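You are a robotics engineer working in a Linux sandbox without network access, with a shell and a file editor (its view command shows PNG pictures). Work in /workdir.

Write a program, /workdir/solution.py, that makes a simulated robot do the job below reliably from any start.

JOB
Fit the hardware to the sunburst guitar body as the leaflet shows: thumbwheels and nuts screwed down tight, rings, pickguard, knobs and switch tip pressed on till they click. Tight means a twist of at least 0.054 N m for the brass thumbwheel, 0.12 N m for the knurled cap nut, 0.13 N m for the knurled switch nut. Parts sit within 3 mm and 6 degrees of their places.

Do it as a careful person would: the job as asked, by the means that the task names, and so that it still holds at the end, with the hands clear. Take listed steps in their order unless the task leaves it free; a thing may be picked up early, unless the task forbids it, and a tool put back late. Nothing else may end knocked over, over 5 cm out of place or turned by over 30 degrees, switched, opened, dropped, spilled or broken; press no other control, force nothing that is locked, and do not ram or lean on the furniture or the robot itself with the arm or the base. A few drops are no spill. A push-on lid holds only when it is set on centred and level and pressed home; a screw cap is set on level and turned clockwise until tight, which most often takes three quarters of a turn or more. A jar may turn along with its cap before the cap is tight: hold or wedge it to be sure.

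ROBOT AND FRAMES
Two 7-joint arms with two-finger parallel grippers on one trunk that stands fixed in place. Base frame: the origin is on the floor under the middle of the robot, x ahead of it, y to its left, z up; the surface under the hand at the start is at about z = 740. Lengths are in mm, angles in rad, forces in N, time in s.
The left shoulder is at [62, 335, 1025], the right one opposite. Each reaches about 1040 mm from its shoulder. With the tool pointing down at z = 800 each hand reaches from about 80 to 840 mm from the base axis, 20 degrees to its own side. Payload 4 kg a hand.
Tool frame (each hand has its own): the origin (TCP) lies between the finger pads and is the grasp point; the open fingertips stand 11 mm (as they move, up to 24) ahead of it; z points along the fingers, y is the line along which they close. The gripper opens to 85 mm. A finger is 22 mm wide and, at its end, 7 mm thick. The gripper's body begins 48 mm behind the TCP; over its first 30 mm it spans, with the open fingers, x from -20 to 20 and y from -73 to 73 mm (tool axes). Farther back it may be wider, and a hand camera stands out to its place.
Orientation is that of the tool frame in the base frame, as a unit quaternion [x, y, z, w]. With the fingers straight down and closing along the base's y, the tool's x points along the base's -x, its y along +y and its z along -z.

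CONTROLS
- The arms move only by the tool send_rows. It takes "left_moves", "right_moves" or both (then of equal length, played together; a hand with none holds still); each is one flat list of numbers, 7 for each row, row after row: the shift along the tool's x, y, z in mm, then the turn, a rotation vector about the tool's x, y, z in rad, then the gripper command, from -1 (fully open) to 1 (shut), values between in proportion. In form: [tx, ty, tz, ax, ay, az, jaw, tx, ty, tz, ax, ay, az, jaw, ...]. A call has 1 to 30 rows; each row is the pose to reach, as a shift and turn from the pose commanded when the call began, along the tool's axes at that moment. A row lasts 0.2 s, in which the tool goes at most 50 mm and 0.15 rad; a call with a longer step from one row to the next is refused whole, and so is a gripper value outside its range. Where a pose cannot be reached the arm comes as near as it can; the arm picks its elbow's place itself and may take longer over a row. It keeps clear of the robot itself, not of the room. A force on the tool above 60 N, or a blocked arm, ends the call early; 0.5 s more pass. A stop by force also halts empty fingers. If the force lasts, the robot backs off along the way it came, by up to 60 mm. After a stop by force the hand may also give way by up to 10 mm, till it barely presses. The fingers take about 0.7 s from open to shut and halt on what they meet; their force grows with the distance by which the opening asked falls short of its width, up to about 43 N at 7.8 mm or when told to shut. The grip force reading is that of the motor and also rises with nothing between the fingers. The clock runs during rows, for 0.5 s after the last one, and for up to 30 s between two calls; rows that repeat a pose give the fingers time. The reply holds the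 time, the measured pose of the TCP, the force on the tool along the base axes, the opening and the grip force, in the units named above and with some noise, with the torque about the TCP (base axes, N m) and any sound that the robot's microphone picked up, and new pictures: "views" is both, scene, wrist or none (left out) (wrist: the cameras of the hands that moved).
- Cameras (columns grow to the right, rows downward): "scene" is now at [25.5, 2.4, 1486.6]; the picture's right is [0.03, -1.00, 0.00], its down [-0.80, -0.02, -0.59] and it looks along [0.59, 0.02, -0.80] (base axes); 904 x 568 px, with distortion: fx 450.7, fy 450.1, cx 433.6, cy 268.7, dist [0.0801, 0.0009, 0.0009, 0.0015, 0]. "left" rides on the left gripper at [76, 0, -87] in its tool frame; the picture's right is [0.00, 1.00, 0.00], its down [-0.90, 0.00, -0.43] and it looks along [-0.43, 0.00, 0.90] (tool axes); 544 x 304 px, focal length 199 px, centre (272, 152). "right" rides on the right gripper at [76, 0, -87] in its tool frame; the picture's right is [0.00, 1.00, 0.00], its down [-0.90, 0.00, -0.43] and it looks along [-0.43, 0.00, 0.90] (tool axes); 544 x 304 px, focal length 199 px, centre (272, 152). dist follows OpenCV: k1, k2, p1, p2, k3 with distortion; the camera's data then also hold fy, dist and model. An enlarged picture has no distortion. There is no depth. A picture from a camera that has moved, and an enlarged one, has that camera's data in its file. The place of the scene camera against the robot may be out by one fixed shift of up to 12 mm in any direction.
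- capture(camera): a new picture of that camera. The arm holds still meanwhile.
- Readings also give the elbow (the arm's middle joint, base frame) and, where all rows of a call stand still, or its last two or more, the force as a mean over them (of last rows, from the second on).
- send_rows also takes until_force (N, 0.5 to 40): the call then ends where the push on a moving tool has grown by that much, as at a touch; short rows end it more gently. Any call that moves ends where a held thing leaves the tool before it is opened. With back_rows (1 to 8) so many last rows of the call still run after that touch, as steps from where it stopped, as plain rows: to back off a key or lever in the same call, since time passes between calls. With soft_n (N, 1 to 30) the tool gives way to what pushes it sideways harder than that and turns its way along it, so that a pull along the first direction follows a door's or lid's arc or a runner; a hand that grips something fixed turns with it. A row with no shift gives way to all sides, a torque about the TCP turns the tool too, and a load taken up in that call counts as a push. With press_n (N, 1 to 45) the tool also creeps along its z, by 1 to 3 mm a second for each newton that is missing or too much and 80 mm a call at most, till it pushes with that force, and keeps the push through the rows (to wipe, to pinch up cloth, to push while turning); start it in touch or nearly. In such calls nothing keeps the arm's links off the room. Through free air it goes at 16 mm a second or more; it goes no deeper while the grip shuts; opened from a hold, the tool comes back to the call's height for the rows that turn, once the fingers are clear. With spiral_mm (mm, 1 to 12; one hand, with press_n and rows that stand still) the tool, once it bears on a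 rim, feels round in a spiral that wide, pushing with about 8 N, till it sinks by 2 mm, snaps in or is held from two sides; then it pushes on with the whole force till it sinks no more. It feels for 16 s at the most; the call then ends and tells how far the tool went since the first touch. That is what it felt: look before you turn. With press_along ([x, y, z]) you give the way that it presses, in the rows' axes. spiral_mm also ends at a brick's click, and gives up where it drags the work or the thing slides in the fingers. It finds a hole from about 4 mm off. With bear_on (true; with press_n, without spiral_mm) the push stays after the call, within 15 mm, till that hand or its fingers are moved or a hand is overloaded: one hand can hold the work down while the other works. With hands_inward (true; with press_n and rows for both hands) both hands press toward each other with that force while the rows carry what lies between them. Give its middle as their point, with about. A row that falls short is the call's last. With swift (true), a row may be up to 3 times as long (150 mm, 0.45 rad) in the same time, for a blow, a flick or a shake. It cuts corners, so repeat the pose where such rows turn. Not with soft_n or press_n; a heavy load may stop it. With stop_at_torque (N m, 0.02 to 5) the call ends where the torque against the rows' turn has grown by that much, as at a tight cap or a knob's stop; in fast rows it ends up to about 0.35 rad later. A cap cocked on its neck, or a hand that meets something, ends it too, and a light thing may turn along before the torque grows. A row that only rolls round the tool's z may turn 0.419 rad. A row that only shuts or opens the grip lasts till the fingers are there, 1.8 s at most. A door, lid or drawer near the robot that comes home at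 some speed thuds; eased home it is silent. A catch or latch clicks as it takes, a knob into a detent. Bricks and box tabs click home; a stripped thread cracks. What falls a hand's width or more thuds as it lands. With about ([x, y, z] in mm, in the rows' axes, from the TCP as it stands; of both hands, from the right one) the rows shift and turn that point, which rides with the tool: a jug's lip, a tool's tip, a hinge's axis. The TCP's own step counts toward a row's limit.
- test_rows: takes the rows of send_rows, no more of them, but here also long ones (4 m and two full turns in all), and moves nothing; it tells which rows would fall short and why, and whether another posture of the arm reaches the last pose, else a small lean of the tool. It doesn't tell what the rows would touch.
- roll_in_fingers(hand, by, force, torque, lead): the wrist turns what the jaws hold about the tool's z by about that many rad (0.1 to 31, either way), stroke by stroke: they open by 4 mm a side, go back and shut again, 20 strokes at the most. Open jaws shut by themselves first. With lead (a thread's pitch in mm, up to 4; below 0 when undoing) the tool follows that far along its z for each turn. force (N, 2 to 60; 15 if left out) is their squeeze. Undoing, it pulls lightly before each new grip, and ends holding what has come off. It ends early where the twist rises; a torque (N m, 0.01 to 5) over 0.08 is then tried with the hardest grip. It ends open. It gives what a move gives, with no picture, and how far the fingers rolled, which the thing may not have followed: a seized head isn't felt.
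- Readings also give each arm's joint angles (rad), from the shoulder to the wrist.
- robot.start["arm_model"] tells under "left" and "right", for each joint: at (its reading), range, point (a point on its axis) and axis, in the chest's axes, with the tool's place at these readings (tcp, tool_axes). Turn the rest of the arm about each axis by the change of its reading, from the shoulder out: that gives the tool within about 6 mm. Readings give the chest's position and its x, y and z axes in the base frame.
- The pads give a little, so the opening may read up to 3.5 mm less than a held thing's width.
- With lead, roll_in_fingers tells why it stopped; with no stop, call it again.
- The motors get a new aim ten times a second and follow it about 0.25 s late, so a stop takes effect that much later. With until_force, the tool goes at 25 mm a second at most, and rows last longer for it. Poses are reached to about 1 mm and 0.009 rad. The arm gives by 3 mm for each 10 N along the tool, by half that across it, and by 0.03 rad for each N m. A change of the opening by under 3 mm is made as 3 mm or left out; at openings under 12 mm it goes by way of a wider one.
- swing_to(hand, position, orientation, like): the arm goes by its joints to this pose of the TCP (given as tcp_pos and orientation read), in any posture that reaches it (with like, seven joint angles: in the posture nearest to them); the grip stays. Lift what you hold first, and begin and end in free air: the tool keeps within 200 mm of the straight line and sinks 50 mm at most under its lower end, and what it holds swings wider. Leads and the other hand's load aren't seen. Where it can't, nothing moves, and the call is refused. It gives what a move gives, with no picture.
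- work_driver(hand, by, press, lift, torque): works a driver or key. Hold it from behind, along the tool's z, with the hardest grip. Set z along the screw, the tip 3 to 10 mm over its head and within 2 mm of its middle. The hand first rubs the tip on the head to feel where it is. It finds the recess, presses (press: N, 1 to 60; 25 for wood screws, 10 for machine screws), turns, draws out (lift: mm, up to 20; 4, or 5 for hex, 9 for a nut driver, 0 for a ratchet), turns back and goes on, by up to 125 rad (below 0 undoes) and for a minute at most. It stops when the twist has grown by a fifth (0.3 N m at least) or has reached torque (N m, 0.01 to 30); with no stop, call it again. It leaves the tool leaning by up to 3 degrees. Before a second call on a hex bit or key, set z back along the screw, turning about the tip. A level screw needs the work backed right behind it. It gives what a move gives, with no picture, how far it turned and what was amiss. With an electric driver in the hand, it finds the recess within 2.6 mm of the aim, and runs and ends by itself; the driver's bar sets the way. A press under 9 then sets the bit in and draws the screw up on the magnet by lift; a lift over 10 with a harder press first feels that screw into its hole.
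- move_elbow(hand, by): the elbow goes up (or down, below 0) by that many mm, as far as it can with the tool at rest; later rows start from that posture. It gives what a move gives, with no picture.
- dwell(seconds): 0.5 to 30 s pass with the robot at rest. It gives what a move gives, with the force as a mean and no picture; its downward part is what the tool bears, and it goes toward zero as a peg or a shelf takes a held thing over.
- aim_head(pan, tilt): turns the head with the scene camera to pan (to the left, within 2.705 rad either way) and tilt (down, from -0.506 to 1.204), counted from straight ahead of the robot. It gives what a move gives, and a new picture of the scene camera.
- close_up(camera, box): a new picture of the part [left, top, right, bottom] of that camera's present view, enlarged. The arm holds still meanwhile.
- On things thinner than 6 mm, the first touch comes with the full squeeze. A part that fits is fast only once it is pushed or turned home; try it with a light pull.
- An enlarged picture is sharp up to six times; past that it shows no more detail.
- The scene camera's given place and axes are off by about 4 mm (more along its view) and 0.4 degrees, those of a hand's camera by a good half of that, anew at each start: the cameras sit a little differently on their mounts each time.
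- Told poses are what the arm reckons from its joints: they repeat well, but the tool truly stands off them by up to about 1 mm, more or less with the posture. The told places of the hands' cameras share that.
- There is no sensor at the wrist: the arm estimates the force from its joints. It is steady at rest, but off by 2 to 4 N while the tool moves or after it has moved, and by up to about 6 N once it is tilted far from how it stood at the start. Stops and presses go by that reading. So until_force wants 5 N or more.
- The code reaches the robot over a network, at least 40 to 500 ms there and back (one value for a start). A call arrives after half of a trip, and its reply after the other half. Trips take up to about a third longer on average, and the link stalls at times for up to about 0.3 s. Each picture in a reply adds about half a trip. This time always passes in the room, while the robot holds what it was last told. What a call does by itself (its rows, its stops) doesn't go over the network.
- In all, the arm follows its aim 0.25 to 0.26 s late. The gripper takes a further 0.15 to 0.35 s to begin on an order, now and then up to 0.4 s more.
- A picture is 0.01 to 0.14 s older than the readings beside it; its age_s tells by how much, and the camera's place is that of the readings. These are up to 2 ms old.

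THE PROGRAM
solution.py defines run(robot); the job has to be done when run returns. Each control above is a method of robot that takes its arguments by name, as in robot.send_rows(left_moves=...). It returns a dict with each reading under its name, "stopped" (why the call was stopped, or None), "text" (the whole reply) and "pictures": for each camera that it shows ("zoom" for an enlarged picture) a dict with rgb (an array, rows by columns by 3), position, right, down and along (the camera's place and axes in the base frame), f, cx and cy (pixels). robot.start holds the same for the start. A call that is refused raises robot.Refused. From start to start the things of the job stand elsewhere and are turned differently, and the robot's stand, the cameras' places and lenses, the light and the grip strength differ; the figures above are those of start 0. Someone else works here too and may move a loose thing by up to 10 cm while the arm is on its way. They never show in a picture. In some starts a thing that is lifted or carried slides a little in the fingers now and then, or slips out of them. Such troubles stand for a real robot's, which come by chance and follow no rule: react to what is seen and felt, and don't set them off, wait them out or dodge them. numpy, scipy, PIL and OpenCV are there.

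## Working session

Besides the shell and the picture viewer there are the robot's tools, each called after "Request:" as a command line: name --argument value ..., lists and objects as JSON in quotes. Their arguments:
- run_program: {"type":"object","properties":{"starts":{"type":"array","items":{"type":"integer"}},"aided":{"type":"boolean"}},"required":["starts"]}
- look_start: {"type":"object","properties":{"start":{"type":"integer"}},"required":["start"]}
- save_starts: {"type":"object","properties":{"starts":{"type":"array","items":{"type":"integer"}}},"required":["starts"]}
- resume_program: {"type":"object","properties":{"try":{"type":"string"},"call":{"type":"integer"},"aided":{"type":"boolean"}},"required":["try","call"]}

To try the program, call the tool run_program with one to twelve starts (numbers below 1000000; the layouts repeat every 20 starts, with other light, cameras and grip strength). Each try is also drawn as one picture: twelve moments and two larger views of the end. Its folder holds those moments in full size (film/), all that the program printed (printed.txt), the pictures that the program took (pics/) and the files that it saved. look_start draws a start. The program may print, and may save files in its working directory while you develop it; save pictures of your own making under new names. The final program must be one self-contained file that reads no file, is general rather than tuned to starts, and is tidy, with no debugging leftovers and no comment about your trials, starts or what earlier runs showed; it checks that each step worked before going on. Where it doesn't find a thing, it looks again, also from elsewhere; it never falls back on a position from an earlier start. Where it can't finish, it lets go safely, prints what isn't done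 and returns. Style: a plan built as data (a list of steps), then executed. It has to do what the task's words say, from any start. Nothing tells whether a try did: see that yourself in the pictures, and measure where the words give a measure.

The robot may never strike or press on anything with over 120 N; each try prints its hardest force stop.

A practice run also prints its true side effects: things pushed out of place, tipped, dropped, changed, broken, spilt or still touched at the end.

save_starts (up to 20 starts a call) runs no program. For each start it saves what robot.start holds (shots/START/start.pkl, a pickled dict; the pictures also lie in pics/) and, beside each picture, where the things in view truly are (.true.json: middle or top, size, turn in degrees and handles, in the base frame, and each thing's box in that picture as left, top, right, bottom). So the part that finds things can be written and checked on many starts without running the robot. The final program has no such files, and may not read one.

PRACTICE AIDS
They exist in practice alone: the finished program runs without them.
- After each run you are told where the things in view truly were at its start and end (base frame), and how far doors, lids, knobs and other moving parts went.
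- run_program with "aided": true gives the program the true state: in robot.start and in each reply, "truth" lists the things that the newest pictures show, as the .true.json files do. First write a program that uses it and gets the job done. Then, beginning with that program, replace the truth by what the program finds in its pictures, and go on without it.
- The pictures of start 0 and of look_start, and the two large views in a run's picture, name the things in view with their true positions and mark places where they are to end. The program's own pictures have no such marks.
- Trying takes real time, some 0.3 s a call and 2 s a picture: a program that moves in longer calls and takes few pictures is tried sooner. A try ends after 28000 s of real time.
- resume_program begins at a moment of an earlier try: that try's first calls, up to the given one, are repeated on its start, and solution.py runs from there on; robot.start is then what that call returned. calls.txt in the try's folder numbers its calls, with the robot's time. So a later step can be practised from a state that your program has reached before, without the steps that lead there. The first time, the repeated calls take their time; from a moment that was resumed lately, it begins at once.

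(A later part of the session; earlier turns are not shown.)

```bash
cd /workdir; ls; ls dev dev/src runs; wc -l dev/src/*; cat dev/build.sh dev/r.sh dev/tail.py dev/s_none.py dev/load.py
```

```text
dev
pics
runs
shots
solution.py
start0
dev:
arm0.py
build.sh
cal.py
fit0.py
last.sh
lib0.py
load.py
measure_body.py
measure_parts.py
pk.py
r.sh
s_none.py
sheet.py
src
t_parts.py
t_scene.py
tail.py
truth.py
tune.py
wheelz.py

dev/src:
00_head.py
10_view.py
20_fit.py
30_parts.py
40_locate.py
50_survey.py
60_arm.py
70_grasp.py
80_cell.py
90_job.py

runs:
002_start0
003_start0
004_start0
005_start0
006_start0
007_start0
008_start0
009_start0
010_start0
011_start0
012_start0
013_start1
013_start16
013_start3
013_start4
   73 dev/src/00_head.py
   68 dev/src/10_view.py
  158 dev/src/20_fit.py
  100 dev/src/30_parts.py
   61 dev/src/40_locate.py
  160 dev/src/50_survey.py
  190 dev/src/60_arm.py
   81 dev/src/70_grasp.py
  126 dev/src/80_cell.py
  311 dev/src/90_job.py
 1328 total
#!/bin/bash
# build.sh [setup.py]: dev build with tail; without argument the final build
cd /workdir/dev
if [ -n "$1" ]; then cat src/*.py tail.py $1 > ../solution.py; else cat src/*.py > ../solution.py; fi
python3 -m py_compile ../solution.py && wc -l ../solution.py; rm -rf ../__pycache__
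#!/bin/bash
cd /workdir/dev; export OMP_NUM_THREADS=1; PYTHONPATH=/workdir/dev:$PYTHONPATH python3 "$@"


# ======================================================================== DEV ONLY
import os, pickle, sys, time, traceback
np.set_printoptions(precision=2, suppress=True, linewidth=220)
class D: n = 0; log = None; job = None; fits = []; truth = {}; t0 = time.time()
def log(*a):
    D.log.write('[%d %.0fs] ' % (D.n, D.job.link.state['t'] if D.job else 0) + ' '.join(('%.2f' % x if isinstance(x, (float, np.floating)) else str(x)) for x in a) + '\n'); D.log.flush()
def brief(p): return '%s t%.0f' % (p[:3, 3].round(1), np.degrees(tilt_of(p)))
_call = Link.call
def call(self, control, **a):
    D.n += 1; r = _call(self, control, **a)
    for p in (r.get('pictures') or {}).values(): p['n'] = D.n
    for t in r.get('truth') or []:
        if 'centre' in t: D.truth.setdefault(D.n, []).append(t)
    h = next((k[:-6] for k in a if k.endswith('_moves')), None)
    odd = [l[:150] for l in r['text'].split('\n') if l.startswith(('heard', 'stopped')) or 'reach' in l or 'spiral' in l or 'touch' in l]
    opts = {k: v for k, v in a.items() if not k.endswith('_moves')}
    if h and (odd or opts): log('   ', h[0], list(opts.items())[:2], np.array(r[h + '_tcp_pos']), 'F', r[h + '_ft_force'], 'Tz', r[h + '_ft_torque'][2], 'w', r[h + '_gripper_width'], 'q7', r[h + '_joint angles'][6], 'el', round(r[h + '_elbow'][2]), odd)
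    return r
Link.call = call
_vinit = View.__init__
def vinit(self, picture, *a, **k): _vinit(self, picture, *a, **k); self.n = picture.get('n', 0)
View.__init__ = vinit
def vsave(v): return dict(n=v.n, f=v.f, centre=v.centre, told=v.told, camera=v.camera)
def wrapfit(name, show):
    f = globals()[name]
    def g(*a, **k):
        t = time.time(); r = f(*a, **k)
        sv = lambda x: vsave(x) if isinstance(x, View) else x.name if isinstance(x, Kind) else [sv(y) for y in x] if isinstance(x, (list, tuple)) else x
        D.fits.append((name, D.n, sv(a), k, sv(r), sys._getframe(1).f_code.co_name)); pickle.dump((D.fits, D.truth), open('fits.pkl', 'wb'))
        s = show(a, r)
        if s: log('  ', name, s, '%.0fs' % (time.time() - t))
        return r
    globals()[name] = g
_search = search
def search(*a, **k):
    who = sys._getframe(1).f_code.co_name; r = _search(*a, **k)
    if who in ('pick', 'insert', 'inspect', 'find_body'):
        D.fits.append(('search', D.n, [a[0].astype('f4'), [vsave(v) for v in a[1]], a[2]], k, r, who))
        log('  ', who, 'shift', (r[0] - a[2][0])[:3, 3], 'turn', np.degrees(turn_of(inverse(a[2][0]) @ r[0])).round(1), 'sup', r[1])
    return r
wrapfit('locate', lambda a, r: '%s %s off %s sup %.2f' % (a[0].name, brief(r[0]), (a[0].middle(r[0]) - a[2]).round(0), r[1]))
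wrapfit('refit_held', lambda a, r: 'd %s turn %s sup %.2f' % ((inverse(a[2]) @ r[0])[:3, 3], np.degrees(turn_of(inverse(a[2]) @ r[0])).round(1), r[1]))
wrapfit('calibrate', lambda a, r: 'mount %s %s body %s %.1f sup %.2f' % (r[0][:3, 3], (1e3 * turn_of(r[0])).round(0), r[1][:3, 3], 1e3 * turn_of(r[1])[2], r[2]))
wrapfit('spot_parts', lambda a, r: ' '.join('%s%s' % (p.kind.name.replace('switch ', '')[:5], p.pose[:2, 3].round().astype(int)) for p in r))
_plan = Job.plan_move
def plan_move(self, part, seat):
    t = time.time(); g, d = _plan(self, part, seat); tl = lambda p: np.degrees(tilt_of(p @ POINT_DOWN))
    log('   plan', 'direct' if d else 'RELAY ' + brief(g.goal), g.arm.name, 'cost', g.cost, 'tips', carry(g.grasp, (0, 0, fingertips(part.kind.width))).round(1), 'pitch %.0f pick tilt %.0f' % (tl(g.grasp), tl(g.pick)), '%.0fs' % (time.time() - t)); return g, d
Job.plan_move = plan_move
_tinit = Trouble.__init__
def tinit(self, *a): _tinit(self, *a); log('!! TROUBLE', str(a[0])[:200])
Trouble.__init__ = tinit
_carry_out = Job.carry_out
def carry_out(self, step):
    log('STEP', step.kind.name, step.spot, 'real %.0f' % (time.time() - D.t0))
    pickle.dump(dict(n=D.n, body=self.body, bis=self.body_in_scene, mounts=[a.mount for a in self.arms], loose=[(k.name, p) for k, p in self.loose]), open('state%02d.pkl' % len(self.fitted), 'wb'))
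    _carry_out(self, step)
Job.carry_out = carry_out
_jinit = Job.__init__
def jinit(self, robot, plan): _jinit(self, robot, plan); D.job = self
Job.__init__ = jinit
_run = run
def run(robot):
    D.log = open('log.txt', 'w')
    try:
        DEV_SETUP(robot); _run(robot); log('END left', len(D.job.todo), 'real %.0f' % (time.time() - D.t0))
    except Exception:
        log(traceback.format_exc()); print(traceback.format_exc()[-400:])
    pickle.dump((D.fits, D.truth), open('fits.pkl', 'wb'))
def DEV_SETUP(robot): pass
import glob,sys,os
sys.path.insert(0,'/workdir/dev')
from pk import *
def _src(pats):
    for f in sorted(glob.glob('/workdir/dev/src/*.py')):
        exec(compile(open(f).read(),f,'exec'),globals())
_src(None)
np.set_printoptions(precision=2,suppress=True,linewidth=200)
def mk(p,mount=np.eye(4)): return View(p,p.get('tool'),mount)
def over(view,edges,pose,scale=1.5,col=(0,255,0),im=None):
    if im is None: im=cv2.resize(view.rgb[:,:,::-1],None,fx=scale,fy=scale,interpolation=cv2.INTER_CUBIC)
    seen=inverse(view.camera)@pose; u,_=drawn(in_sight(edges,seen),seen,view)
    for p in u:
        if np.abs(p).max()<3000: cv2.circle(im,tuple(int(q) for q in np.round(((p+0.5)*scale-0.5)*16)),12,col,-1,cv2.LINE_AA,4)
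    return im
def ortho(view,pose,z,xr,yr,res):
    X,Y=np.meshgrid(np.arange(xr[1],xr[0],-res),np.arange(yr[1],yr[0],-res),indexing='ij')
    return view.sample(view.rgb,view.project(carry(pose,np.dstack([X,Y,0*X+z]))))[:,:,::-1].copy()
def grid(im,xr,yr,res,step):
    for x in range(int(np.ceil(xr[0]/step))*step,int(xr[1]),step): r=int(round((xr[1]-x)/res)); cv2.line(im,(0,r),(im.shape[1],r),(0,0,255),1); cv2.putText(im,str(x),(2,r-2),0,.4,(0,255,255))
    for y in range(int(np.ceil(yr[0]/step))*step,int(yr[1]),step): c=int(round((yr[1]-y)/res)); cv2.line(im,(c,0),(c,im.shape[0]),(0,0,255),1); cv2.putText(im,str(y),(c+2,12),0,.4,(0,255,255))
    return im
_data=data
def data(s):
    P,T=_data(s)
    for h in('left','right'):
        L=[p for p in P.values() if p['cam']==h]
        D=[p['position']-carry(p['tool'],CAMERA_AT) for p in L]; m=np.mean(D,0)
        for p,d in zip(L,D): p['tool']=moved(p['tool'],d-m)
    return P,T
```

```bash
cd /workdir/dev/src; cat 00_head.py 10_view.py 20_fit.py 30_parts.py
```

```text
import re
from collections import namedtuple
from functools import lru_cache
from itertools import product

import cv2
import numpy as np
from scipy.optimize import least_squares
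from scipy.spatial.transform import Rotation

UP = np.array([0.0, 0.0, 1.0])
TABLE = 740.0


# ---------------------------------------------------------------- geometry

def unit(v):
    v = np.asarray(v, float)
    return v / (np.linalg.norm(v, axis=-1, keepdims=True) + 1e-12)


def dot(a, b):
    return (a * b).sum(-1)


def square(v, axis):
    """The direction nearest to v that is square to the axis."""
    return unit(v - axis * dot(v, axis)[..., None])


def frame(shift=(0, 0, 0), turn=(0, 0, 0)):
    """A 4 x 4 pose from a shift and a rotation vector."""
    pose = np.eye(4)
    pose[:3, :3] = cv2.Rodrigues(np.array(turn, float))[0]
    pose[:3, 3] = shift
    return pose


def spin(angle):
    return frame(turn=(0, 0, angle))


def moved(pose, shift):
    return frame(shift) @ pose


def carry(pose, points):
    return np.asarray(points, float) @ pose[:3, :3].T + pose[:3, 3]


def inverse(pose):
    return np.linalg.inv(pose)


def turn_of(pose):
    return Rotation.from_matrix(pose[:3, :3]).as_rotvec()


def tilt_of(pose):
    return float(np.arccos(np.clip(pose[2, 2], -1, 1)))


def gap(a, b):
    """Distance and angle between two poses."""
    return np.linalg.norm(a[:3, 3] - b[:3, 3]), np.linalg.norm(turn_of(inverse(a) @ b))


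def hull(points):
    """The convex outline of points as seen from above."""
    return cv2.convexHull(points[:, :2].astype(np.float32))[:, 0]


POINT_DOWN = frame(turn=(np.pi, 0, 0))


# ---------------------------------------------------------------- pictures

CAMERA_AT = (76.0, 0.0, -87.0)
EDGE_BINS = 8


class View:
    """A picture with its camera; tool and mount refine the place of a hand camera."""

    def __init__(self, picture, tool=None, mount=np.eye(4)):
        self.rgb = picture["rgb"]
        self.f = picture["f"]
        self.centre = np.array([picture["cx"], picture["cy"]]) - 0.5
        axes = np.array([picture[k] for k in ("right", "down", "along")]).T
        origin = picture["position"] if tool is None else carry(tool, CAMERA_AT)
        self.told = frame(origin, Rotation.from_matrix(axes).as_rotvec())
        self.camera = self.told @ mount
        self.smooth = cv2.GaussianBlur(20 * np.sqrt(self.rgb.astype(np.float32) + 8), (0, 0), 0.8)

    def pixels(self, seen):
        """Pixels of points that are given in the camera's axes."""
        return seen[..., :2] / np.maximum(seen[..., 2:], 1.0) * self.f + self.centre

    def project(self, points):
        return self.pixels(carry(inverse(self.camera), points))

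    def box_round(self, seen, margin):
        """The part of the picture that holds points, given in the camera's axes, with a margin in mm."""
        size = np.array(self.rgb.shape[1::-1])
        corners = np.vstack([self.pixels(seen + (k * margin, k * margin, 0)) for k in (-1, 1)])
        low, high = np.clip([corners.min(0), corners.max(0)], 0, size)
        half = np.maximum(high - low, size / 6) / 2
        middle = np.clip((low + high) / 2, half, size - half)
        return [int(round(v)) for v in (*(middle - half), *(middle + half))]

    def covers(self, pixels, margin=3):
        return ((pixels > margin) & (pixels < np.array(self.rgb.shape[1::-1]) - 1 - margin)).all(-1)

    def sample(self, image, pixels):
        return cv2.remap(image, pixels.astype(np.float32), None, cv2.INTER_LINEAR, borderMode=cv2.BORDER_REPLICATE)

    def nearest_edges(self, pixels, normals, reach):
        """For each pixel, the offset along its normal to the likeliest edge, and that edge's weight."""
        offsets = np.arange(-reach - 1, reach + 1.01, 0.5)
        line = pixels[:, None] + offsets[:, None] * normals[:, None]
        along = normals[:, None, ::-1] * [1, -1]
        colours = sum(self.sample(self.smooth, line + k * along) for k in (-1.5, 0, 1.5)) / 3
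        slope = np.linalg.norm(colours[:, 2:] - colours[:, :-2], axis=2)
        before, here, after = slope[:, :-2], slope[:, 1:-1], slope[:, 2:]
        peaks = here * (here >= before) * (here > after)
        offsets = offsets[2:-2]
        best = np.arange(len(pixels)), (np.sqrt(peaks) * np.exp(-(offsets / reach) ** 2)).argmax(1)
        bend = np.minimum(before[best] - 2 * here[best] + after[best], -1e-6)
        offset = offsets[best[1]] + np.clip(0.25 * (before[best] - after[best]) / bend, -0.5, 0.5)
        return offset, peaks[best] ** 2 / (peaks[best] ** 2 + 25) * self.covers(pixels)

    def edge_maps(self, scale):
        """Edge strength of the shrunk picture, one map for each direction of the normal."""
        small = cv2.resize(self.smooth, None, fx=scale, fy=scale, interpolation=cv2.INTER_AREA)
        gx, gy = (cv2.Sobel(small, cv2.CV_32F, dx, 1 - dx) / 8 for dx in (1, 0))
        total = np.sqrt((gx ** 2 + gy ** 2).sum(2)) + 1e-3
        maps = []
        for angle in np.arange(EDGE_BINS) * np.pi / EDGE_BINS:
            slope = np.linalg.norm(gx * np.cos(angle) + gy * np.sin(angle), axis=2)
            maps.append(cv2.GaussianBlur((slope / total) ** 6 * slope / (slope + 6), (0, 0), 1.0))
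        return np.array(maps, np.float32)


# ---------------------------------------------------------------- edge models
# A model is an array of edge samples: point, tangent, the normals of the two faces
# that meet there, and a flag for a mere limb of a round face.

def rim(core, spacing, step):
    """Feet on a convex core outline with their outward normals, and which of them lie on a bend."""
    core = np.array(core, float)
    if len(core) == 1:
        angles = np.arange(0, 2 * np.pi - 1e-6, step / 2)
        return np.repeat(core, len(angles), 0), angles, np.full(len(angles), step / 2)
    samples = []
    for a, b, c in zip(core, np.roll(core, -1, 0), np.roll(core, -2, 0)):
        out, onward = (np.arctan2(-v[0], v[1]) for v in (b - a, c - b))
        count = max(1, round(np.linalg.norm(b - a) / spacing))
        samples += [(*(a + (b - a) * (i + 0.5) / count), out, 0) for i in range(count)]
        bend = (onward - out) % (2 * np.pi)
        count = max(1, round(bend / step / 2))
        samples += [(*b, out + bend * (i + 0.5) / count, bend / count) for i in range(count)]
    samples = np.array(samples)
    return samples[:, :2], samples[:, 2], samples[:, 3]


def swept(core, profile, spacing=3.0, step=np.pi / 12):
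    """Edges of the solid whose section at each (radius, height) is the core grown by that radius.

    The profile runs with the solid on its left; its first and last points only give the end faces.
    """
    feet, angles, bends = rim(core, spacing, step)
    profile = np.array(profile, float)
    runs = unit(np.diff(profile, axis=0))

    def lifted(r, z, turn=0.0):
        return np.c_[r * np.cos(angles + turn), r * np.sin(angles + turn), np.full(len(angles), z)]

    base, edges = np.c_[feet, np.zeros(len(feet))], []
    for i in range(1, len(profile) - 1):
        faces = [lifted(dz, -dr) for dr, dz in runs[i - 1:i + 1]]
        edges.append(np.c_[base + lifted(*profile[i]), lifted(1, 0, np.pi / 2), faces[0], faces[1], 0 * angles])
        if i < len(profile) - 2:
            (dr, dz), count = runs[i], int(np.linalg.norm(profile[i + 1] - profile[i]) / spacing * 2)
            for k in (np.arange(count) + 0.5) / max(count, 1):
                point = base + lifted(*(profile[i] + k * (profile[i + 1] - profile[i])))
                sides = [lifted(dz, -dr, turn) for turn in (-bends / 2, bends / 2)]
                edges.append(np.c_[point, lifted(dr, dz), sides[0], sides[1], 1 + 0 * angles][bends > 0])
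    return np.vstack(edges)


def marking(core, radius, z, facing=1, spacing=3.0, step=np.pi / 4):
    """The outline of a hole or patch on a face that looks up (1) or down (-1)."""
    edges = swept(core, [(radius + 1, z), (radius, z), (radius - 1, z)], spacing, step)
    edges[:, [8, 11]] = facing
    return edges


def box(x, y):
    return [(x, -y), (x, y), (-x, y), (-x, -y)]


def posed_edges(edges, pose):
    vectors = edges[:, 3:12].reshape(-1, 3) @ pose[:3, :3].T
    return np.c_[carry(pose, edges[:, :3]), vectors.reshape(-1, 9), edges[:, 12]]


def in_sight(edges, seen):
    """The edge samples that show when the model stands at pose seen in a camera's axes."""
    to_eye = inverse(seen)[:3, 3] - edges[:, :3]
    first, second = ((edges[:, i:i + 3] * to_eye).sum(1) > 0 for i in (6, 9))
    return edges[np.where(edges[:, 12] > 0, first != second, first | second)]


def drawn(edges, seen, view):
    """Pixels of edge samples and their normals in the picture."""
    pixels = view.pixels(carry(seen, edges[:, :3]))
    along = unit(view.pixels(carry(seen, edges[:, :3] + 0.1 * edges[:, 3:6])) - pixels)
    return pixels, along[:, ::-1] * [-1, 1]


# ---------------------------------------------------------------- fitting models to pictures

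def refine(edges, views, stand, spread, reaches=(8, 5, 3, 2, 2)):
    """Fit the numbers x that lay the model on the pictures' edges.

    stand(x) gives the model's pose in each view's camera axes; x is expected within spread of zero.
    Returns x and the share of the model's edges that the pictures bear out.
    """
    spread = np.array(spread, float)
    x = np.zeros(len(spread))
    for reach in reaches:
        found = []
        for view, seen in zip(views, stand(x)):
            shown = in_sight(edges, seen)
            pixels, normals = drawn(shown, seen, view)
            inside = view.covers(pixels)
            if inside.sum() < 10:
                return x, 0.0
            pixels, normals = pixels[inside], normals[inside]
            offsets, weights = view.nearest_edges(pixels, normals, reach)
            found.append((shown[inside, :3], pixels + offsets[:, None] * normals, normals, weights))

        def misses(at):
            return np.concatenate([((view.pixels(carry(seen, points)) - goals) * across).sum(1)
                                   for view, seen, (points, goals, across, _) in zip(views, stand(at), found)])

        weights, miss = np.concatenate([f[3] for f in found]), misses(x)
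        slopes = np.array([misses(x + 1e-3 * change) - miss for change in np.diag(spread)]).T * 1e3
        step = np.zeros(len(x))
        for _ in range(5):
            trust = weights / (1 + ((miss + slopes @ step) / max(0.6, reach / 4)) ** 2)
            normal = slopes.T @ (slopes * trust[:, None]) + 4 * np.eye(len(x))
            step = np.linalg.solve(normal, -slopes.T @ (trust * miss) - 4 * x / spread)
        x = x + step * spread
    return x, float(np.mean(weights * np.exp(-((miss + slopes @ step) / 1.5) ** 2)))


def settle(edges, views, pose, spread, reaches=(8, 5, 3, 2, 2)):
    """The pose near the given one, by spread along and about its own axes, that fits best."""
    seen = [inverse(view.camera) @ pose for view in views]
    x, support = refine(edges, views, lambda x: [s @ frame(x[:3], x[3:]) for s in seen], spread, reaches)
    return pose @ frame(x[:3], x[3:]), support


def lattice(reach, step, rises=(0,)):
    """Level shifts within reach, at each of the rises."""
    marks = np.arange(-(reach // step), reach // step + 1) * step
    return np.array([(x, y, z) for x in marks for y in marks if np.hypot(x, y) <= reach for z in rises], float)


def scan(edges, view, poses, shifts, grain):
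    """How much edge the picture, seen at about grain mm a pixel, has under each pose with each shift."""
    back = inverse(view.camera)
    depth = np.clip(carry(back @ poses[0], edges[:, :3])[:, 2].mean(), 100, None)
    scale = min(1.0, depth / view.f / grain)
    maps = np.pad(view.edge_maps(scale), ((0, 0), (1, 1), (0, 0)))
    rows, stack = maps.shape[1], np.vstack(maps)
    steps = (shifts @ back[:3, :3].T).T.astype(np.float32)[:, None]
    cx, cy = ((view.centre + 0.5) * scale - 0.5).astype(np.float32)
    scores = np.zeros((len(poses), len(shifts)))
    for i, pose in enumerate(poses):
        shown = in_sight(edges, back @ pose)
        shown = shown[view.covers(view.pixels(carry(back @ pose, shown[:, :3])))]
        shown = shown[::len(shown) // min(400, max(90, 3000 // len(poses))) + 1]
        if len(shown) >= 10:
            normals = drawn(shown, back @ pose, view)[1]
            bins = np.round(np.arctan2(normals[:, 1], normals[:, 0]) / np.pi * EDGE_BINS) % EDGE_BINS
            x, y, z = carry(back @ pose, shown[:, :3]).T.astype(np.float32)[:, :, None] + steps
            zoom = np.float32(view.f * scale) / z
            down = np.clip(y * zoom + (cy + 1), 0, rows - 1) + (rows * bins[:, None]).astype(np.float32)
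            scores[i] = cv2.remap(stack, x * zoom + cx, down, cv2.INTER_LINEAR).mean(0)
    return scores


def search(edges, views, poses, shifts, grain, spread, keep=1):
    """Try the poses with all shifts and settle the most promising. Returns the best pose and its support."""
    scores = sum(scan(edges, view, poses, shifts, grain) for view in views)
    starts = [moved(poses[i], shifts[scores[i].argmax()]) for i in np.argsort(-scores.max(1))[:keep]]
    return max((settle(edges, views, start, spread) for start in starts), key=lambda fit: fit[1])


# ---------------------------------------------------------------- the hardware

POINT = [(0, 0)]


class Kind:
    """One sort of part. Its frame has the origin in the middle of the underside; a long part lies along y."""

    def __init__(self, name, colour, core, profile, details=(), turns=2):
        self.name, self.colour = name, colour
        self.round = len(core) == 1
        self.yaw = 1e-6 if self.round else 0.05
        self.turns = [spin(angle) for angle in np.linspace(0, 2 * np.pi, 24 if self.round else turns, endpoint=False)]
        ends = [(profile[0][0] - 1, profile[0][1]), *profile, (profile[-1][0] - 1, profile[-1][1])]
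        shell = swept(core, ends, 3.0 if self.round else 2.5)
        self.edges = np.vstack([shell, *details])
        self.shell = shell[:, :3]
        self.height = self.edges[:, 2].max()
        self.width = np.ptp(self.shell[np.abs(self.shell[:, 1]) <= 11, 0])
        radii, heights = np.transpose(profile)
        marks = np.linspace(0, heights[-1], 100)
        self.waist = marks[np.interp(marks, heights, radii) > radii.max() - 0.4][[0, -1]]

    def footprint(self, pose):
        return hull(carry(pose, self.shell))

    def middle(self, pose):
        return carry(pose, (0, 0, self.height / 2))

    def levels(self, pose):
        """The heights of the part's lowest and highest point."""
        heights = carry(pose, self.edges[:, :3])[:, 2]
        return heights.min(), heights.max()


Part = namedtuple("Part", "kind pose")


def bores(places, radius, top=None):
    """The mouths of holes in a part's underside, and in its top if they go through."""
    return [marking([place], radius, z, facing, step=np.pi / 8)
            for place in places for z, facing in ((0, -1), (top, 1)) if z is not None]


SADDLES = [swept(np.add(box(2.15, 3.4), (0, y)), [(0, 9), (0.5, 9), (0.5, 13.2), (0, 13.2)])
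           for y in np.linspace(-25.55, 25.55, 6)]
POLES = [marking([(x, y)], 2.5, 23.7) for x in (-8.55, 8.55) for y in np.linspace(-25.75, 25.75, 6)]
KNOB = POINT, [(12.45, 0), (12.45, 11.5), (11.4, 14.46)], bores(POINT, 3.3)

WHEEL = Kind("thumbwheel", "gold", POINT, [(9.35, 0), (9.35, 3.5), (8.96, 4)], bores(POINT, 2.77, 4))
TAIL = Kind("tailpiece", "pale", [(0, -41.8), (0, 41.8)], [(9.5, 0), (9.5, 10), (7.47, 12)],
            bores([(0, -41), (0, 41)], 3.35, 12))
BRIDGE = Kind("bridge", "mixed", [(0, -38.2), (0, 38.2)], [(6.4, 0), (6.4, 8.5), (5.9, 9)],
              bores([(0, -37), (0, 37)], 2.75, 9) + SADDLES)
CAP = Kind("cap nut", "pale", POINT, [(7.1, 0), (7.8, 0.6), (7.8, 9.3), (6.45, 12)], 2 * bores(POINT, 3.4))
PICKUP = Kind("pickup", "dark", box(16, 32), [(3, 0), (3, 22), (1, 23.5)], [marking(box(15, 31.1), 0.5, 23.5)] + POLES)
RING = Kind("pickup ring", "pale", box(20.5, 41.5), [(3, 0), (3, 8)],
            [swept(box(18.25, 34.35), [(2.5, 8), (1.5, 8), (1.5, 0), (2.5, 0)], 2.5)])
GUARD = Kind("pickguard", "dark", [(16.8, -48.6), (16.7, 67.7), (3.1, 65), (-13.65, 33.7), (-21.25, -50.2),
                                   (-1.8, -61.15)], [(5, 0), (5, 3)], 2 * bores([(3, 46), (-7, -46)], 2.3, 3), turns=1)
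BLACK = Kind("black knob", "dark", *KNOB)
GOLD = Kind("gold knob", "gold", *KNOB)
WASHER = Kind("switch washer", "pale", POINT, [(16.9, 0), (16.9, 1.6)], bores(POINT, 6.31, 1.6))
NUT = Kind("switch nut", "pale", POINT, [(9.35, 0), (9.35, 5.5), (8.96, 6)], bores(POINT, 6.26, 6))
TIP = Kind("switch tip", "amber", POINT, [(4.93, 0), (5.95, 10.3), (5.48, 14.7), (2.97, 16.9)], bores(POINT, 2.2))

PLAINEST_FIRST = [GUARD, RING, PICKUP, TAIL, BRIDGE, WASHER, GOLD, BLACK, WHEEL, NUT, CAP, TIP]
ON_RESTS = [WHEEL, WASHER, NUT, GUARD]


# ---------------------------------------------------------------- the guitar body
# The body's frame has its origin on the table top midway between the pickup cavities, the tail toward +y.

def post(x, y, *profile):
    """Edges of a pin on the body, from its (radius, height over the body's face) corners."""
    corners = [(r, FACE + z) for r, z in profile]
    return swept([(x, y)], [(corners[0][0] + 1, corners[0][1]), *corners, (0, corners[-1][1])], step=np.pi / 8)


FACE = 45.0
STUDS = [(-41, 151), (41, 151)]
POSTS = [(-37, 101), (37, 101)]
POTS = [(-100.4, 177), (-113, 121), (-98, 65)]
PINS = [(-71, -3), (-81, -95)]
CAVITIES = [(0, 46.9), (0, -46.9)]
SWITCH = (85.8, -115)
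UPRIGHTS = {
    **{p: post(*p, (6.37, 1.1), (2.99, 1.1), (2.99, 19.3), (2.0, 20.9)) for p in STUDS},
    **{p: post(*p, (4.41, 0), (4.41, 2.2), (2.5, 2.2), (2.5, 19.2), (1.52, 20.9)) for p in POSTS},
    **{p: post(*p, (2.96, 2.1), (2.96, 11.85), (1.8, 13.1)) for p in POTS},
    **{p: post(*p, (4.37, 0), (4.37, 5.1), (1.98, 5.1), (1.98, 10.8), (1.1, 11.8)) for p in PINS},
    SWITCH: post(*SWITCH, (5.97, 1), (5.97, 9), (3, 9), (3, 15), (1.9, 15), (1.9, 25.1), (1.05, 26)),
}
BODY_EDGES = np.vstack([*UPRIGHTS.values(),
                        *(marking(np.add(box(33.45, 17.57), p), 2, FACE, spacing=1.2) for p in CAVITIES)])
BODY_OUTLINE = [(0, 229), (100, 205), (142, 160), (148, 100), (102, -5), (126, -120), (118, -165), (93, -190),
                (45, -156), (-30, -156), (-42, -128), (-115, -128), (-120, -85), (-102, -5), (-148, 95),
                (-146, 160), (-100, 205)]
```

```bash
cd /workdir/dev/src; cat 40_locate.py 50_survey.py
```

```text
# ---------------------------------------------------------------- measuring with the hand cameras

def calibrate(views, body):
    """The camera's mount and the body's pose, from views taken with the wrist rolled differently."""
    guesses = [moved(body, rise * UP) @ spin(turn) for rise in (-6, -3, 0, 3, 6) for turn in (-0.02, 0, 0.02)]
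    loose = [2, 2, 2, 0.005, 0.005, 0.01]
    singles = [search(BODY_EDGES, [view], guesses, lattice(32, 1.2), 0.9, loose, keep=3)[0] for view in views]
    marks = np.array([(x, y, FACE) for x in (-60, 60) for y in (-30, 100)])
    spread = np.array([3, 3, 3, 0.005, 0.005, 0.005, 20, 20, 0.05])

    def unpack(x):
        return frame(x[:3], x[3:6]), body @ frame((x[6], x[7], 0), (0, 0, x[8]))

    def stand(x):
        mount, pose = unpack(x)
        return [inverse(view.told @ mount) @ pose for view in views]

    def misses(x):
        return np.concatenate([(carry(seen, marks) - carry(inverse(view.camera) @ single, marks)).ravel()
                               for view, seen, single in zip(views, stand(x), singles)] + [x / spread / 2])

    first = least_squares(misses, np.zeros(9), x_scale=spread).x
    more, support = refine(BODY_EDGES, views, lambda x: stand(first + x), spread, (5, 4, 3, 2, 2))
    return (*unpack(first + more), support)


def attitudes(kind, heading, upset):
    """Ways in which a loose part may lie: leaning or on its side, and with upset also upside down."""
    if not kind.round:
        rolls = np.radians(np.arange(-180, 180, 15) if upset else (-30, -15, 0, 15, 30))
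        return [spin(heading + turn) @ frame(turn=(pitch, 0, 0)) @ frame(turn=(0, roll, 0))
                for turn in np.radians(np.arange(-12, 13, 4)) for roll in rolls for pitch in (-0.16, 0, 0.16)]
    ways = []
    for tilt in np.radians(np.arange(0, 181 if upset else 106, 15)):
        count = max(1, round(24 * np.sin(tilt)))
        ways += [frame(turn=tilt * spin(2 * np.pi * i / count)[:3, 0]) for i in range(count)]
    return ways


def locate(kind, views, place, heading, floors, upset=False):
    """The pose of a loose part that rests on one of the floors near place, and how well the pictures bear it out."""
    poses = [moved(way, np.r_[(place - kind.middle(way))[:2], TABLE - kind.levels(way)[0]])
             for way in attitudes(kind, heading, upset)]
    level = [pose for pose in poses if tilt_of(pose) < 0.01]
    grain = 0.7 if kind.round else 1.0
    shifts = lattice(20, 1.3 * grain, np.subtract(floors, TABLE))
    flat = search(kind.edges, views, level, shifts, grain, [1, 1, 0.3, 0.004, 0.004, kind.yaw], keep=2)
    free = search(kind.edges, views, poses, shifts, grain, [1, 1, 1, 0.12, 0.12, kind.yaw], keep=8)
    return flat if flat[1] > free[1] - 0.04 else free


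def refit_held(kind, view, pose):
    """The pose of a part between the fingers, where it may have slid or pivoted from the given one."""
    spread = [0.3, 1.5, 1, 0.08, 0.01, kind.yaw / 3]
    pivot = frame((0, 0, kind.waist.mean()))
    poses = [pose @ pivot @ frame(turn=(angle, 0, 0)) @ inverse(pivot) for angle in np.radians(np.arange(-40, 41, 5))]
    stayed = search(kind.edges, [view], [pose], lattice(2, 0.4)[:, [2, 0, 1]] * [0, 1, 0.5] @ pose[:3, :3].T, 0.4, spread)
    slid = search(kind.edges, [view], poses, lattice(14, 0.8)[:, [2, 0, 1]] @ pose[:3, :3].T, 0.6, spread, keep=4)
    return stayed if stayed[1] > slid[1] - 0.06 else slid


# ---------------------------------------------------------------- the bench
# A chart is a raster over the bench in the body's frame. Its rows run along x, its columns along y.

GRAIN = 1.5
CHART = np.dstack(np.meshgrid(np.arange(-330, 420, GRAIN), np.arange(-780, 660, GRAIN), indexing="ij"))


def area(near, far, right, left):
    return [(near, right), (far, right), (far, left), (near, left)]


BENCH = area(-198, 331, -620, 549)
MAT = area(-163, 164, -210, 260)
BOARDS = [area(-153, 167, 280, 470), area(-153, 167, -410, -230)]
LEAFLET = area(182, 420, -184, 234)
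TRAY = area(32, 331, -780, -520)
CLOTH = area(-250, -10, -780, -565)
WALL = area(340, 420, -780, 660)
REST_RISE = 7.3


def patch(outline, grow=0.0):
    """The cells of a chart that an outline covers when it is grown by so many mm."""
    cells = np.zeros(CHART.shape[:2], np.uint8)
    corners = [np.round((outline - CHART[0, 0])[:, ::-1] / GRAIN * 16).astype(np.int32)]
    cv2.fillPoly(cells, corners, 1, shift=4)
    cv2.polylines(cells, corners, True, 1, max(1, round(2 * grow / GRAIN)), shift=4)
    return cells > 0


def read_chart(chart, points):
    cells = np.clip((points[..., :2] - CHART[0, 0]) / GRAIN + 0.5, 0, np.subtract(chart.shape, 1)).astype(int)
    return chart[cells[..., 0], cells[..., 1]]


def relief_of(blocks, grow=0.0):
    """Heights over the table top of the furniture and of (outline, height, doubt) blocks, grown by doubt * grow."""
    relief = np.zeros(CHART.shape[:2], np.float32)
    slope = np.clip(3.1 * (CHART[..., 0] - LEAFLET[0][0] + 3 * grow), 0, 300)
    for outline, height, doubt in [(MAT, 2, 1), (BOARDS[0], 8, 1), (BOARDS[1], 8, 1), (BODY_OUTLINE, FACE, 2),
                                   (CLOTH, 30, 1), (TRAY, 130, 2), (LEAFLET, slope, 4), (WALL, 900, 3), *blocks]:
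        relief = np.maximum(relief, patch(outline, doubt * grow) * np.float32(height))
    return relief


FURNITURE = relief_of([])


# ---------------------------------------------------------------- finding things with the scene camera

def tints(view, stand, height):
    """Charts of redness, blueness and lightness, as a picture shows the level at that height over stand."""
    pixels = view.project(carry(stand, np.dstack([CHART, np.full(CHART.shape[:2], height)])))
    red, green, blue = np.log(view.sample(view.rgb, pixels) + np.float32(8)).transpose(2, 0, 1)
    return np.dstack([red - green, blue - green, (red + green + blue) / 3]), view.covers(pixels, 0)


def stencil(outline, band, hole=None):
    """Weights that average over an outline, and weights that average over a band round it and over its hole."""
    inner = patch(outline) if hole is None else patch(outline) & ~patch(hole)
    outer = patch(outline, band) & ~cv2.dilate(inner.astype(np.uint8), np.ones((3, 3))).astype(bool)
    reach = int((np.abs(outline).max() + band) / GRAIN) + 2
    window = tuple(slice(int(i) - reach, int(i) + reach + 1) for i in np.round(-CHART[0, 0] / GRAIN))
    return [(cells[window] / cells.sum()).astype(np.float32) for cells in (inner, outer)]


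def best_match(inside, outside, stencils):
    """The score, place and stencil number at which inside is high within the stencil and outside low round it."""
    matches = []
    for number, weights in enumerate(stencils):
        within, around = (cv2.matchTemplate(np.pad(chart.astype(np.float32), len(w) // 2), w, cv2.TM_CCORR)
                          for chart, w in zip((inside, outside), weights))
        score = within - around
        matches.append((score.max(), number, np.unravel_index(score.argmax(), score.shape)))
    score, number, cell = max(matches)
    return score, CHART[cell], number


def spot_body(view):
    """A rough pose of the body: it lies on its cork mat, the one large warm patch on the table."""
    ahead = frame((500, 0, TABLE))
    redness = tints(view, ahead, 10)[0][..., 0]
    warm = np.clip((redness - np.median(redness)) / 0.3, 0, 1)
    headings = np.radians(np.arange(-12, 13, 3))
    mat = np.c_[MAT, np.zeros(4)]
    _, place, number = best_match(warm, warm, [stencil(carry(spin(a), mat)[:, :2], 18) for a in headings])
    return ahead @ frame((*place, 0), (0, 0, headings[number]))


def ramp(chart, low, high):
    return np.clip((chart - low) / (high - low), 0, 1)


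def evened(views, stand, height):
    """The tints of the left and the right picture in one chart, relative to the bare table and boards."""
    chart = 0
    for view, half in zip(views, (CHART[..., 1] > 0, CHART[..., 1] <= 0)):
        tint, seen = tints(view, stand, height)
        green, blue = (np.median(tint[patch(BENCH) & (FURNITURE == level) & half & seen], 0) for level in (0, 8))
        chart = chart + (tint - (green + blue) / 2) * half[..., None]
    return chart


def colour_charts(views, stand):
    """How much each cell looks like a thing of any colour or of each colour, and where large things fill it."""
    tint = evened(views, stand, 12)
    red, blue, light = tint.transpose(2, 0, 1)
    bare = ramp(red, 0.12, 0.06) * patch(BENCH)
    light = light - cv2.blur(light * bare, (61, 61)) / (cv2.blur(bare, (61, 61)) + 1e-3)
    cork = np.median(tint[(FURNITURE == 2) & (CHART[..., 0] < 0)], 0)
    off_cork = np.linalg.norm((cv2.blur(tint, (3, 3)) - cork) * [1, 1, 0.15], axis=2)
    tinted = ramp(red, 0.06, 0.15)
    gold = tinted * ramp(blue, -0.3, -0.55)
    dark = np.maximum(ramp(light, -0.55, -1.0), tinted * ramp(light, -0.15, -0.45) * ramp(blue, -0.3, -0.15))
    pale = np.maximum(tinted * ramp(light, -0.4, -0.1), ramp(light, 0.25, 0.5)) * ramp(blue, -0.38, -0.22)
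    thing = np.max([tinted, dark, pale], 0) * np.maximum(ramp(off_cork, 0.12, 0.24), ~patch(MAT, 6))
    large = (thing > 0.5) | ~patch(BENCH, 10) | (FURNITURE > 40)
    large = cv2.morphologyEx(large.astype(np.uint8), cv2.MORPH_OPEN, cv2.getStructuringElement(2, (41, 41)))
    colours = {"gold": gold, "amber": gold * ramp(red, 0.35, 0.6), "dark": dark, "pale": pale,
               "mixed": np.maximum(gold, pale)}
    return thing, colours, cv2.dilate(large, np.ones((3, 3))) > 0


def spot_parts(views, bare_views, stand, kinds, known):
    """One loose part for each of the kinds, with a rough level pose in the body's frame, apart from the known parts.

    On the body itself, whatever has changed since the bare views may be a part.
    """
    thing, colours, large = colour_charts(views, stand)
    face = patch(BODY_OUTLINE)
    change = cv2.blur(evened(views, stand, FACE + 5) - evened(bare_views, stand, FACE + 5), (3, 3))
    thing = np.where(face, ramp(np.linalg.norm(change, axis=2), 0.2, 0.4), thing * ~large)

    def in_line(points, height):
        """The points at that height that the camera sees in line with the given ones."""
        camera = carry(inverse(stand), views[int(points[0, 1] <= 0)].camera[:3, 3])
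        return (camera + (points - camera) * (height - camera[2]) / (points[:, 2:] - camera[2]))[:, :2]

    def charted(place):
        return FACE + 5 if read_chart(face, place) else 12

    for kind, pose in known:
        thing = thing * ~patch(hull(in_line(carry(pose, kind.edges[:, :3]), charted(pose[:3, 3]))), 6)
    found = []
    for kind in kinds:
        headings = np.radians(np.arange(0, 360 if kind is GUARD else 180, 30 if kind.round else 7.5))
        smear = [(0, 0, 0)] if kind.colour == "pale" or not kind.round else np.outer((-0.3, 0.3), (kind.height, 0, 0))
        outlines = [hull(carry(spin(heading), np.vstack([kind.shell + s for s in smear]))) for heading in headings]
        stencils = [stencil(outline, 7, 0.8 * outline if kind is RING else None) for outline in outlines]
        inside = thing * (0.4 + 0.6 * np.maximum(colours[kind.colour], face))
        _, place, number = best_match(inside, 0.6 * thing + 0.15 * (large & ~face), stencils)
        thing = thing * ~patch(outlines[number] + place, 4)
        floor = min(read_chart(FURNITURE, place), FACE)
        floor += REST_RISE * (floor == 8 and kind in ON_RESTS)
        height = floor + kind.height * (0.9 if len(smear) == 1 else 0.5)
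        place = in_line(np.array([[*place, charted(place)]]), height)[0]
        found.append(Part(kind, frame((*place, floor), (0, 0, headings[number]))))
    return found
```

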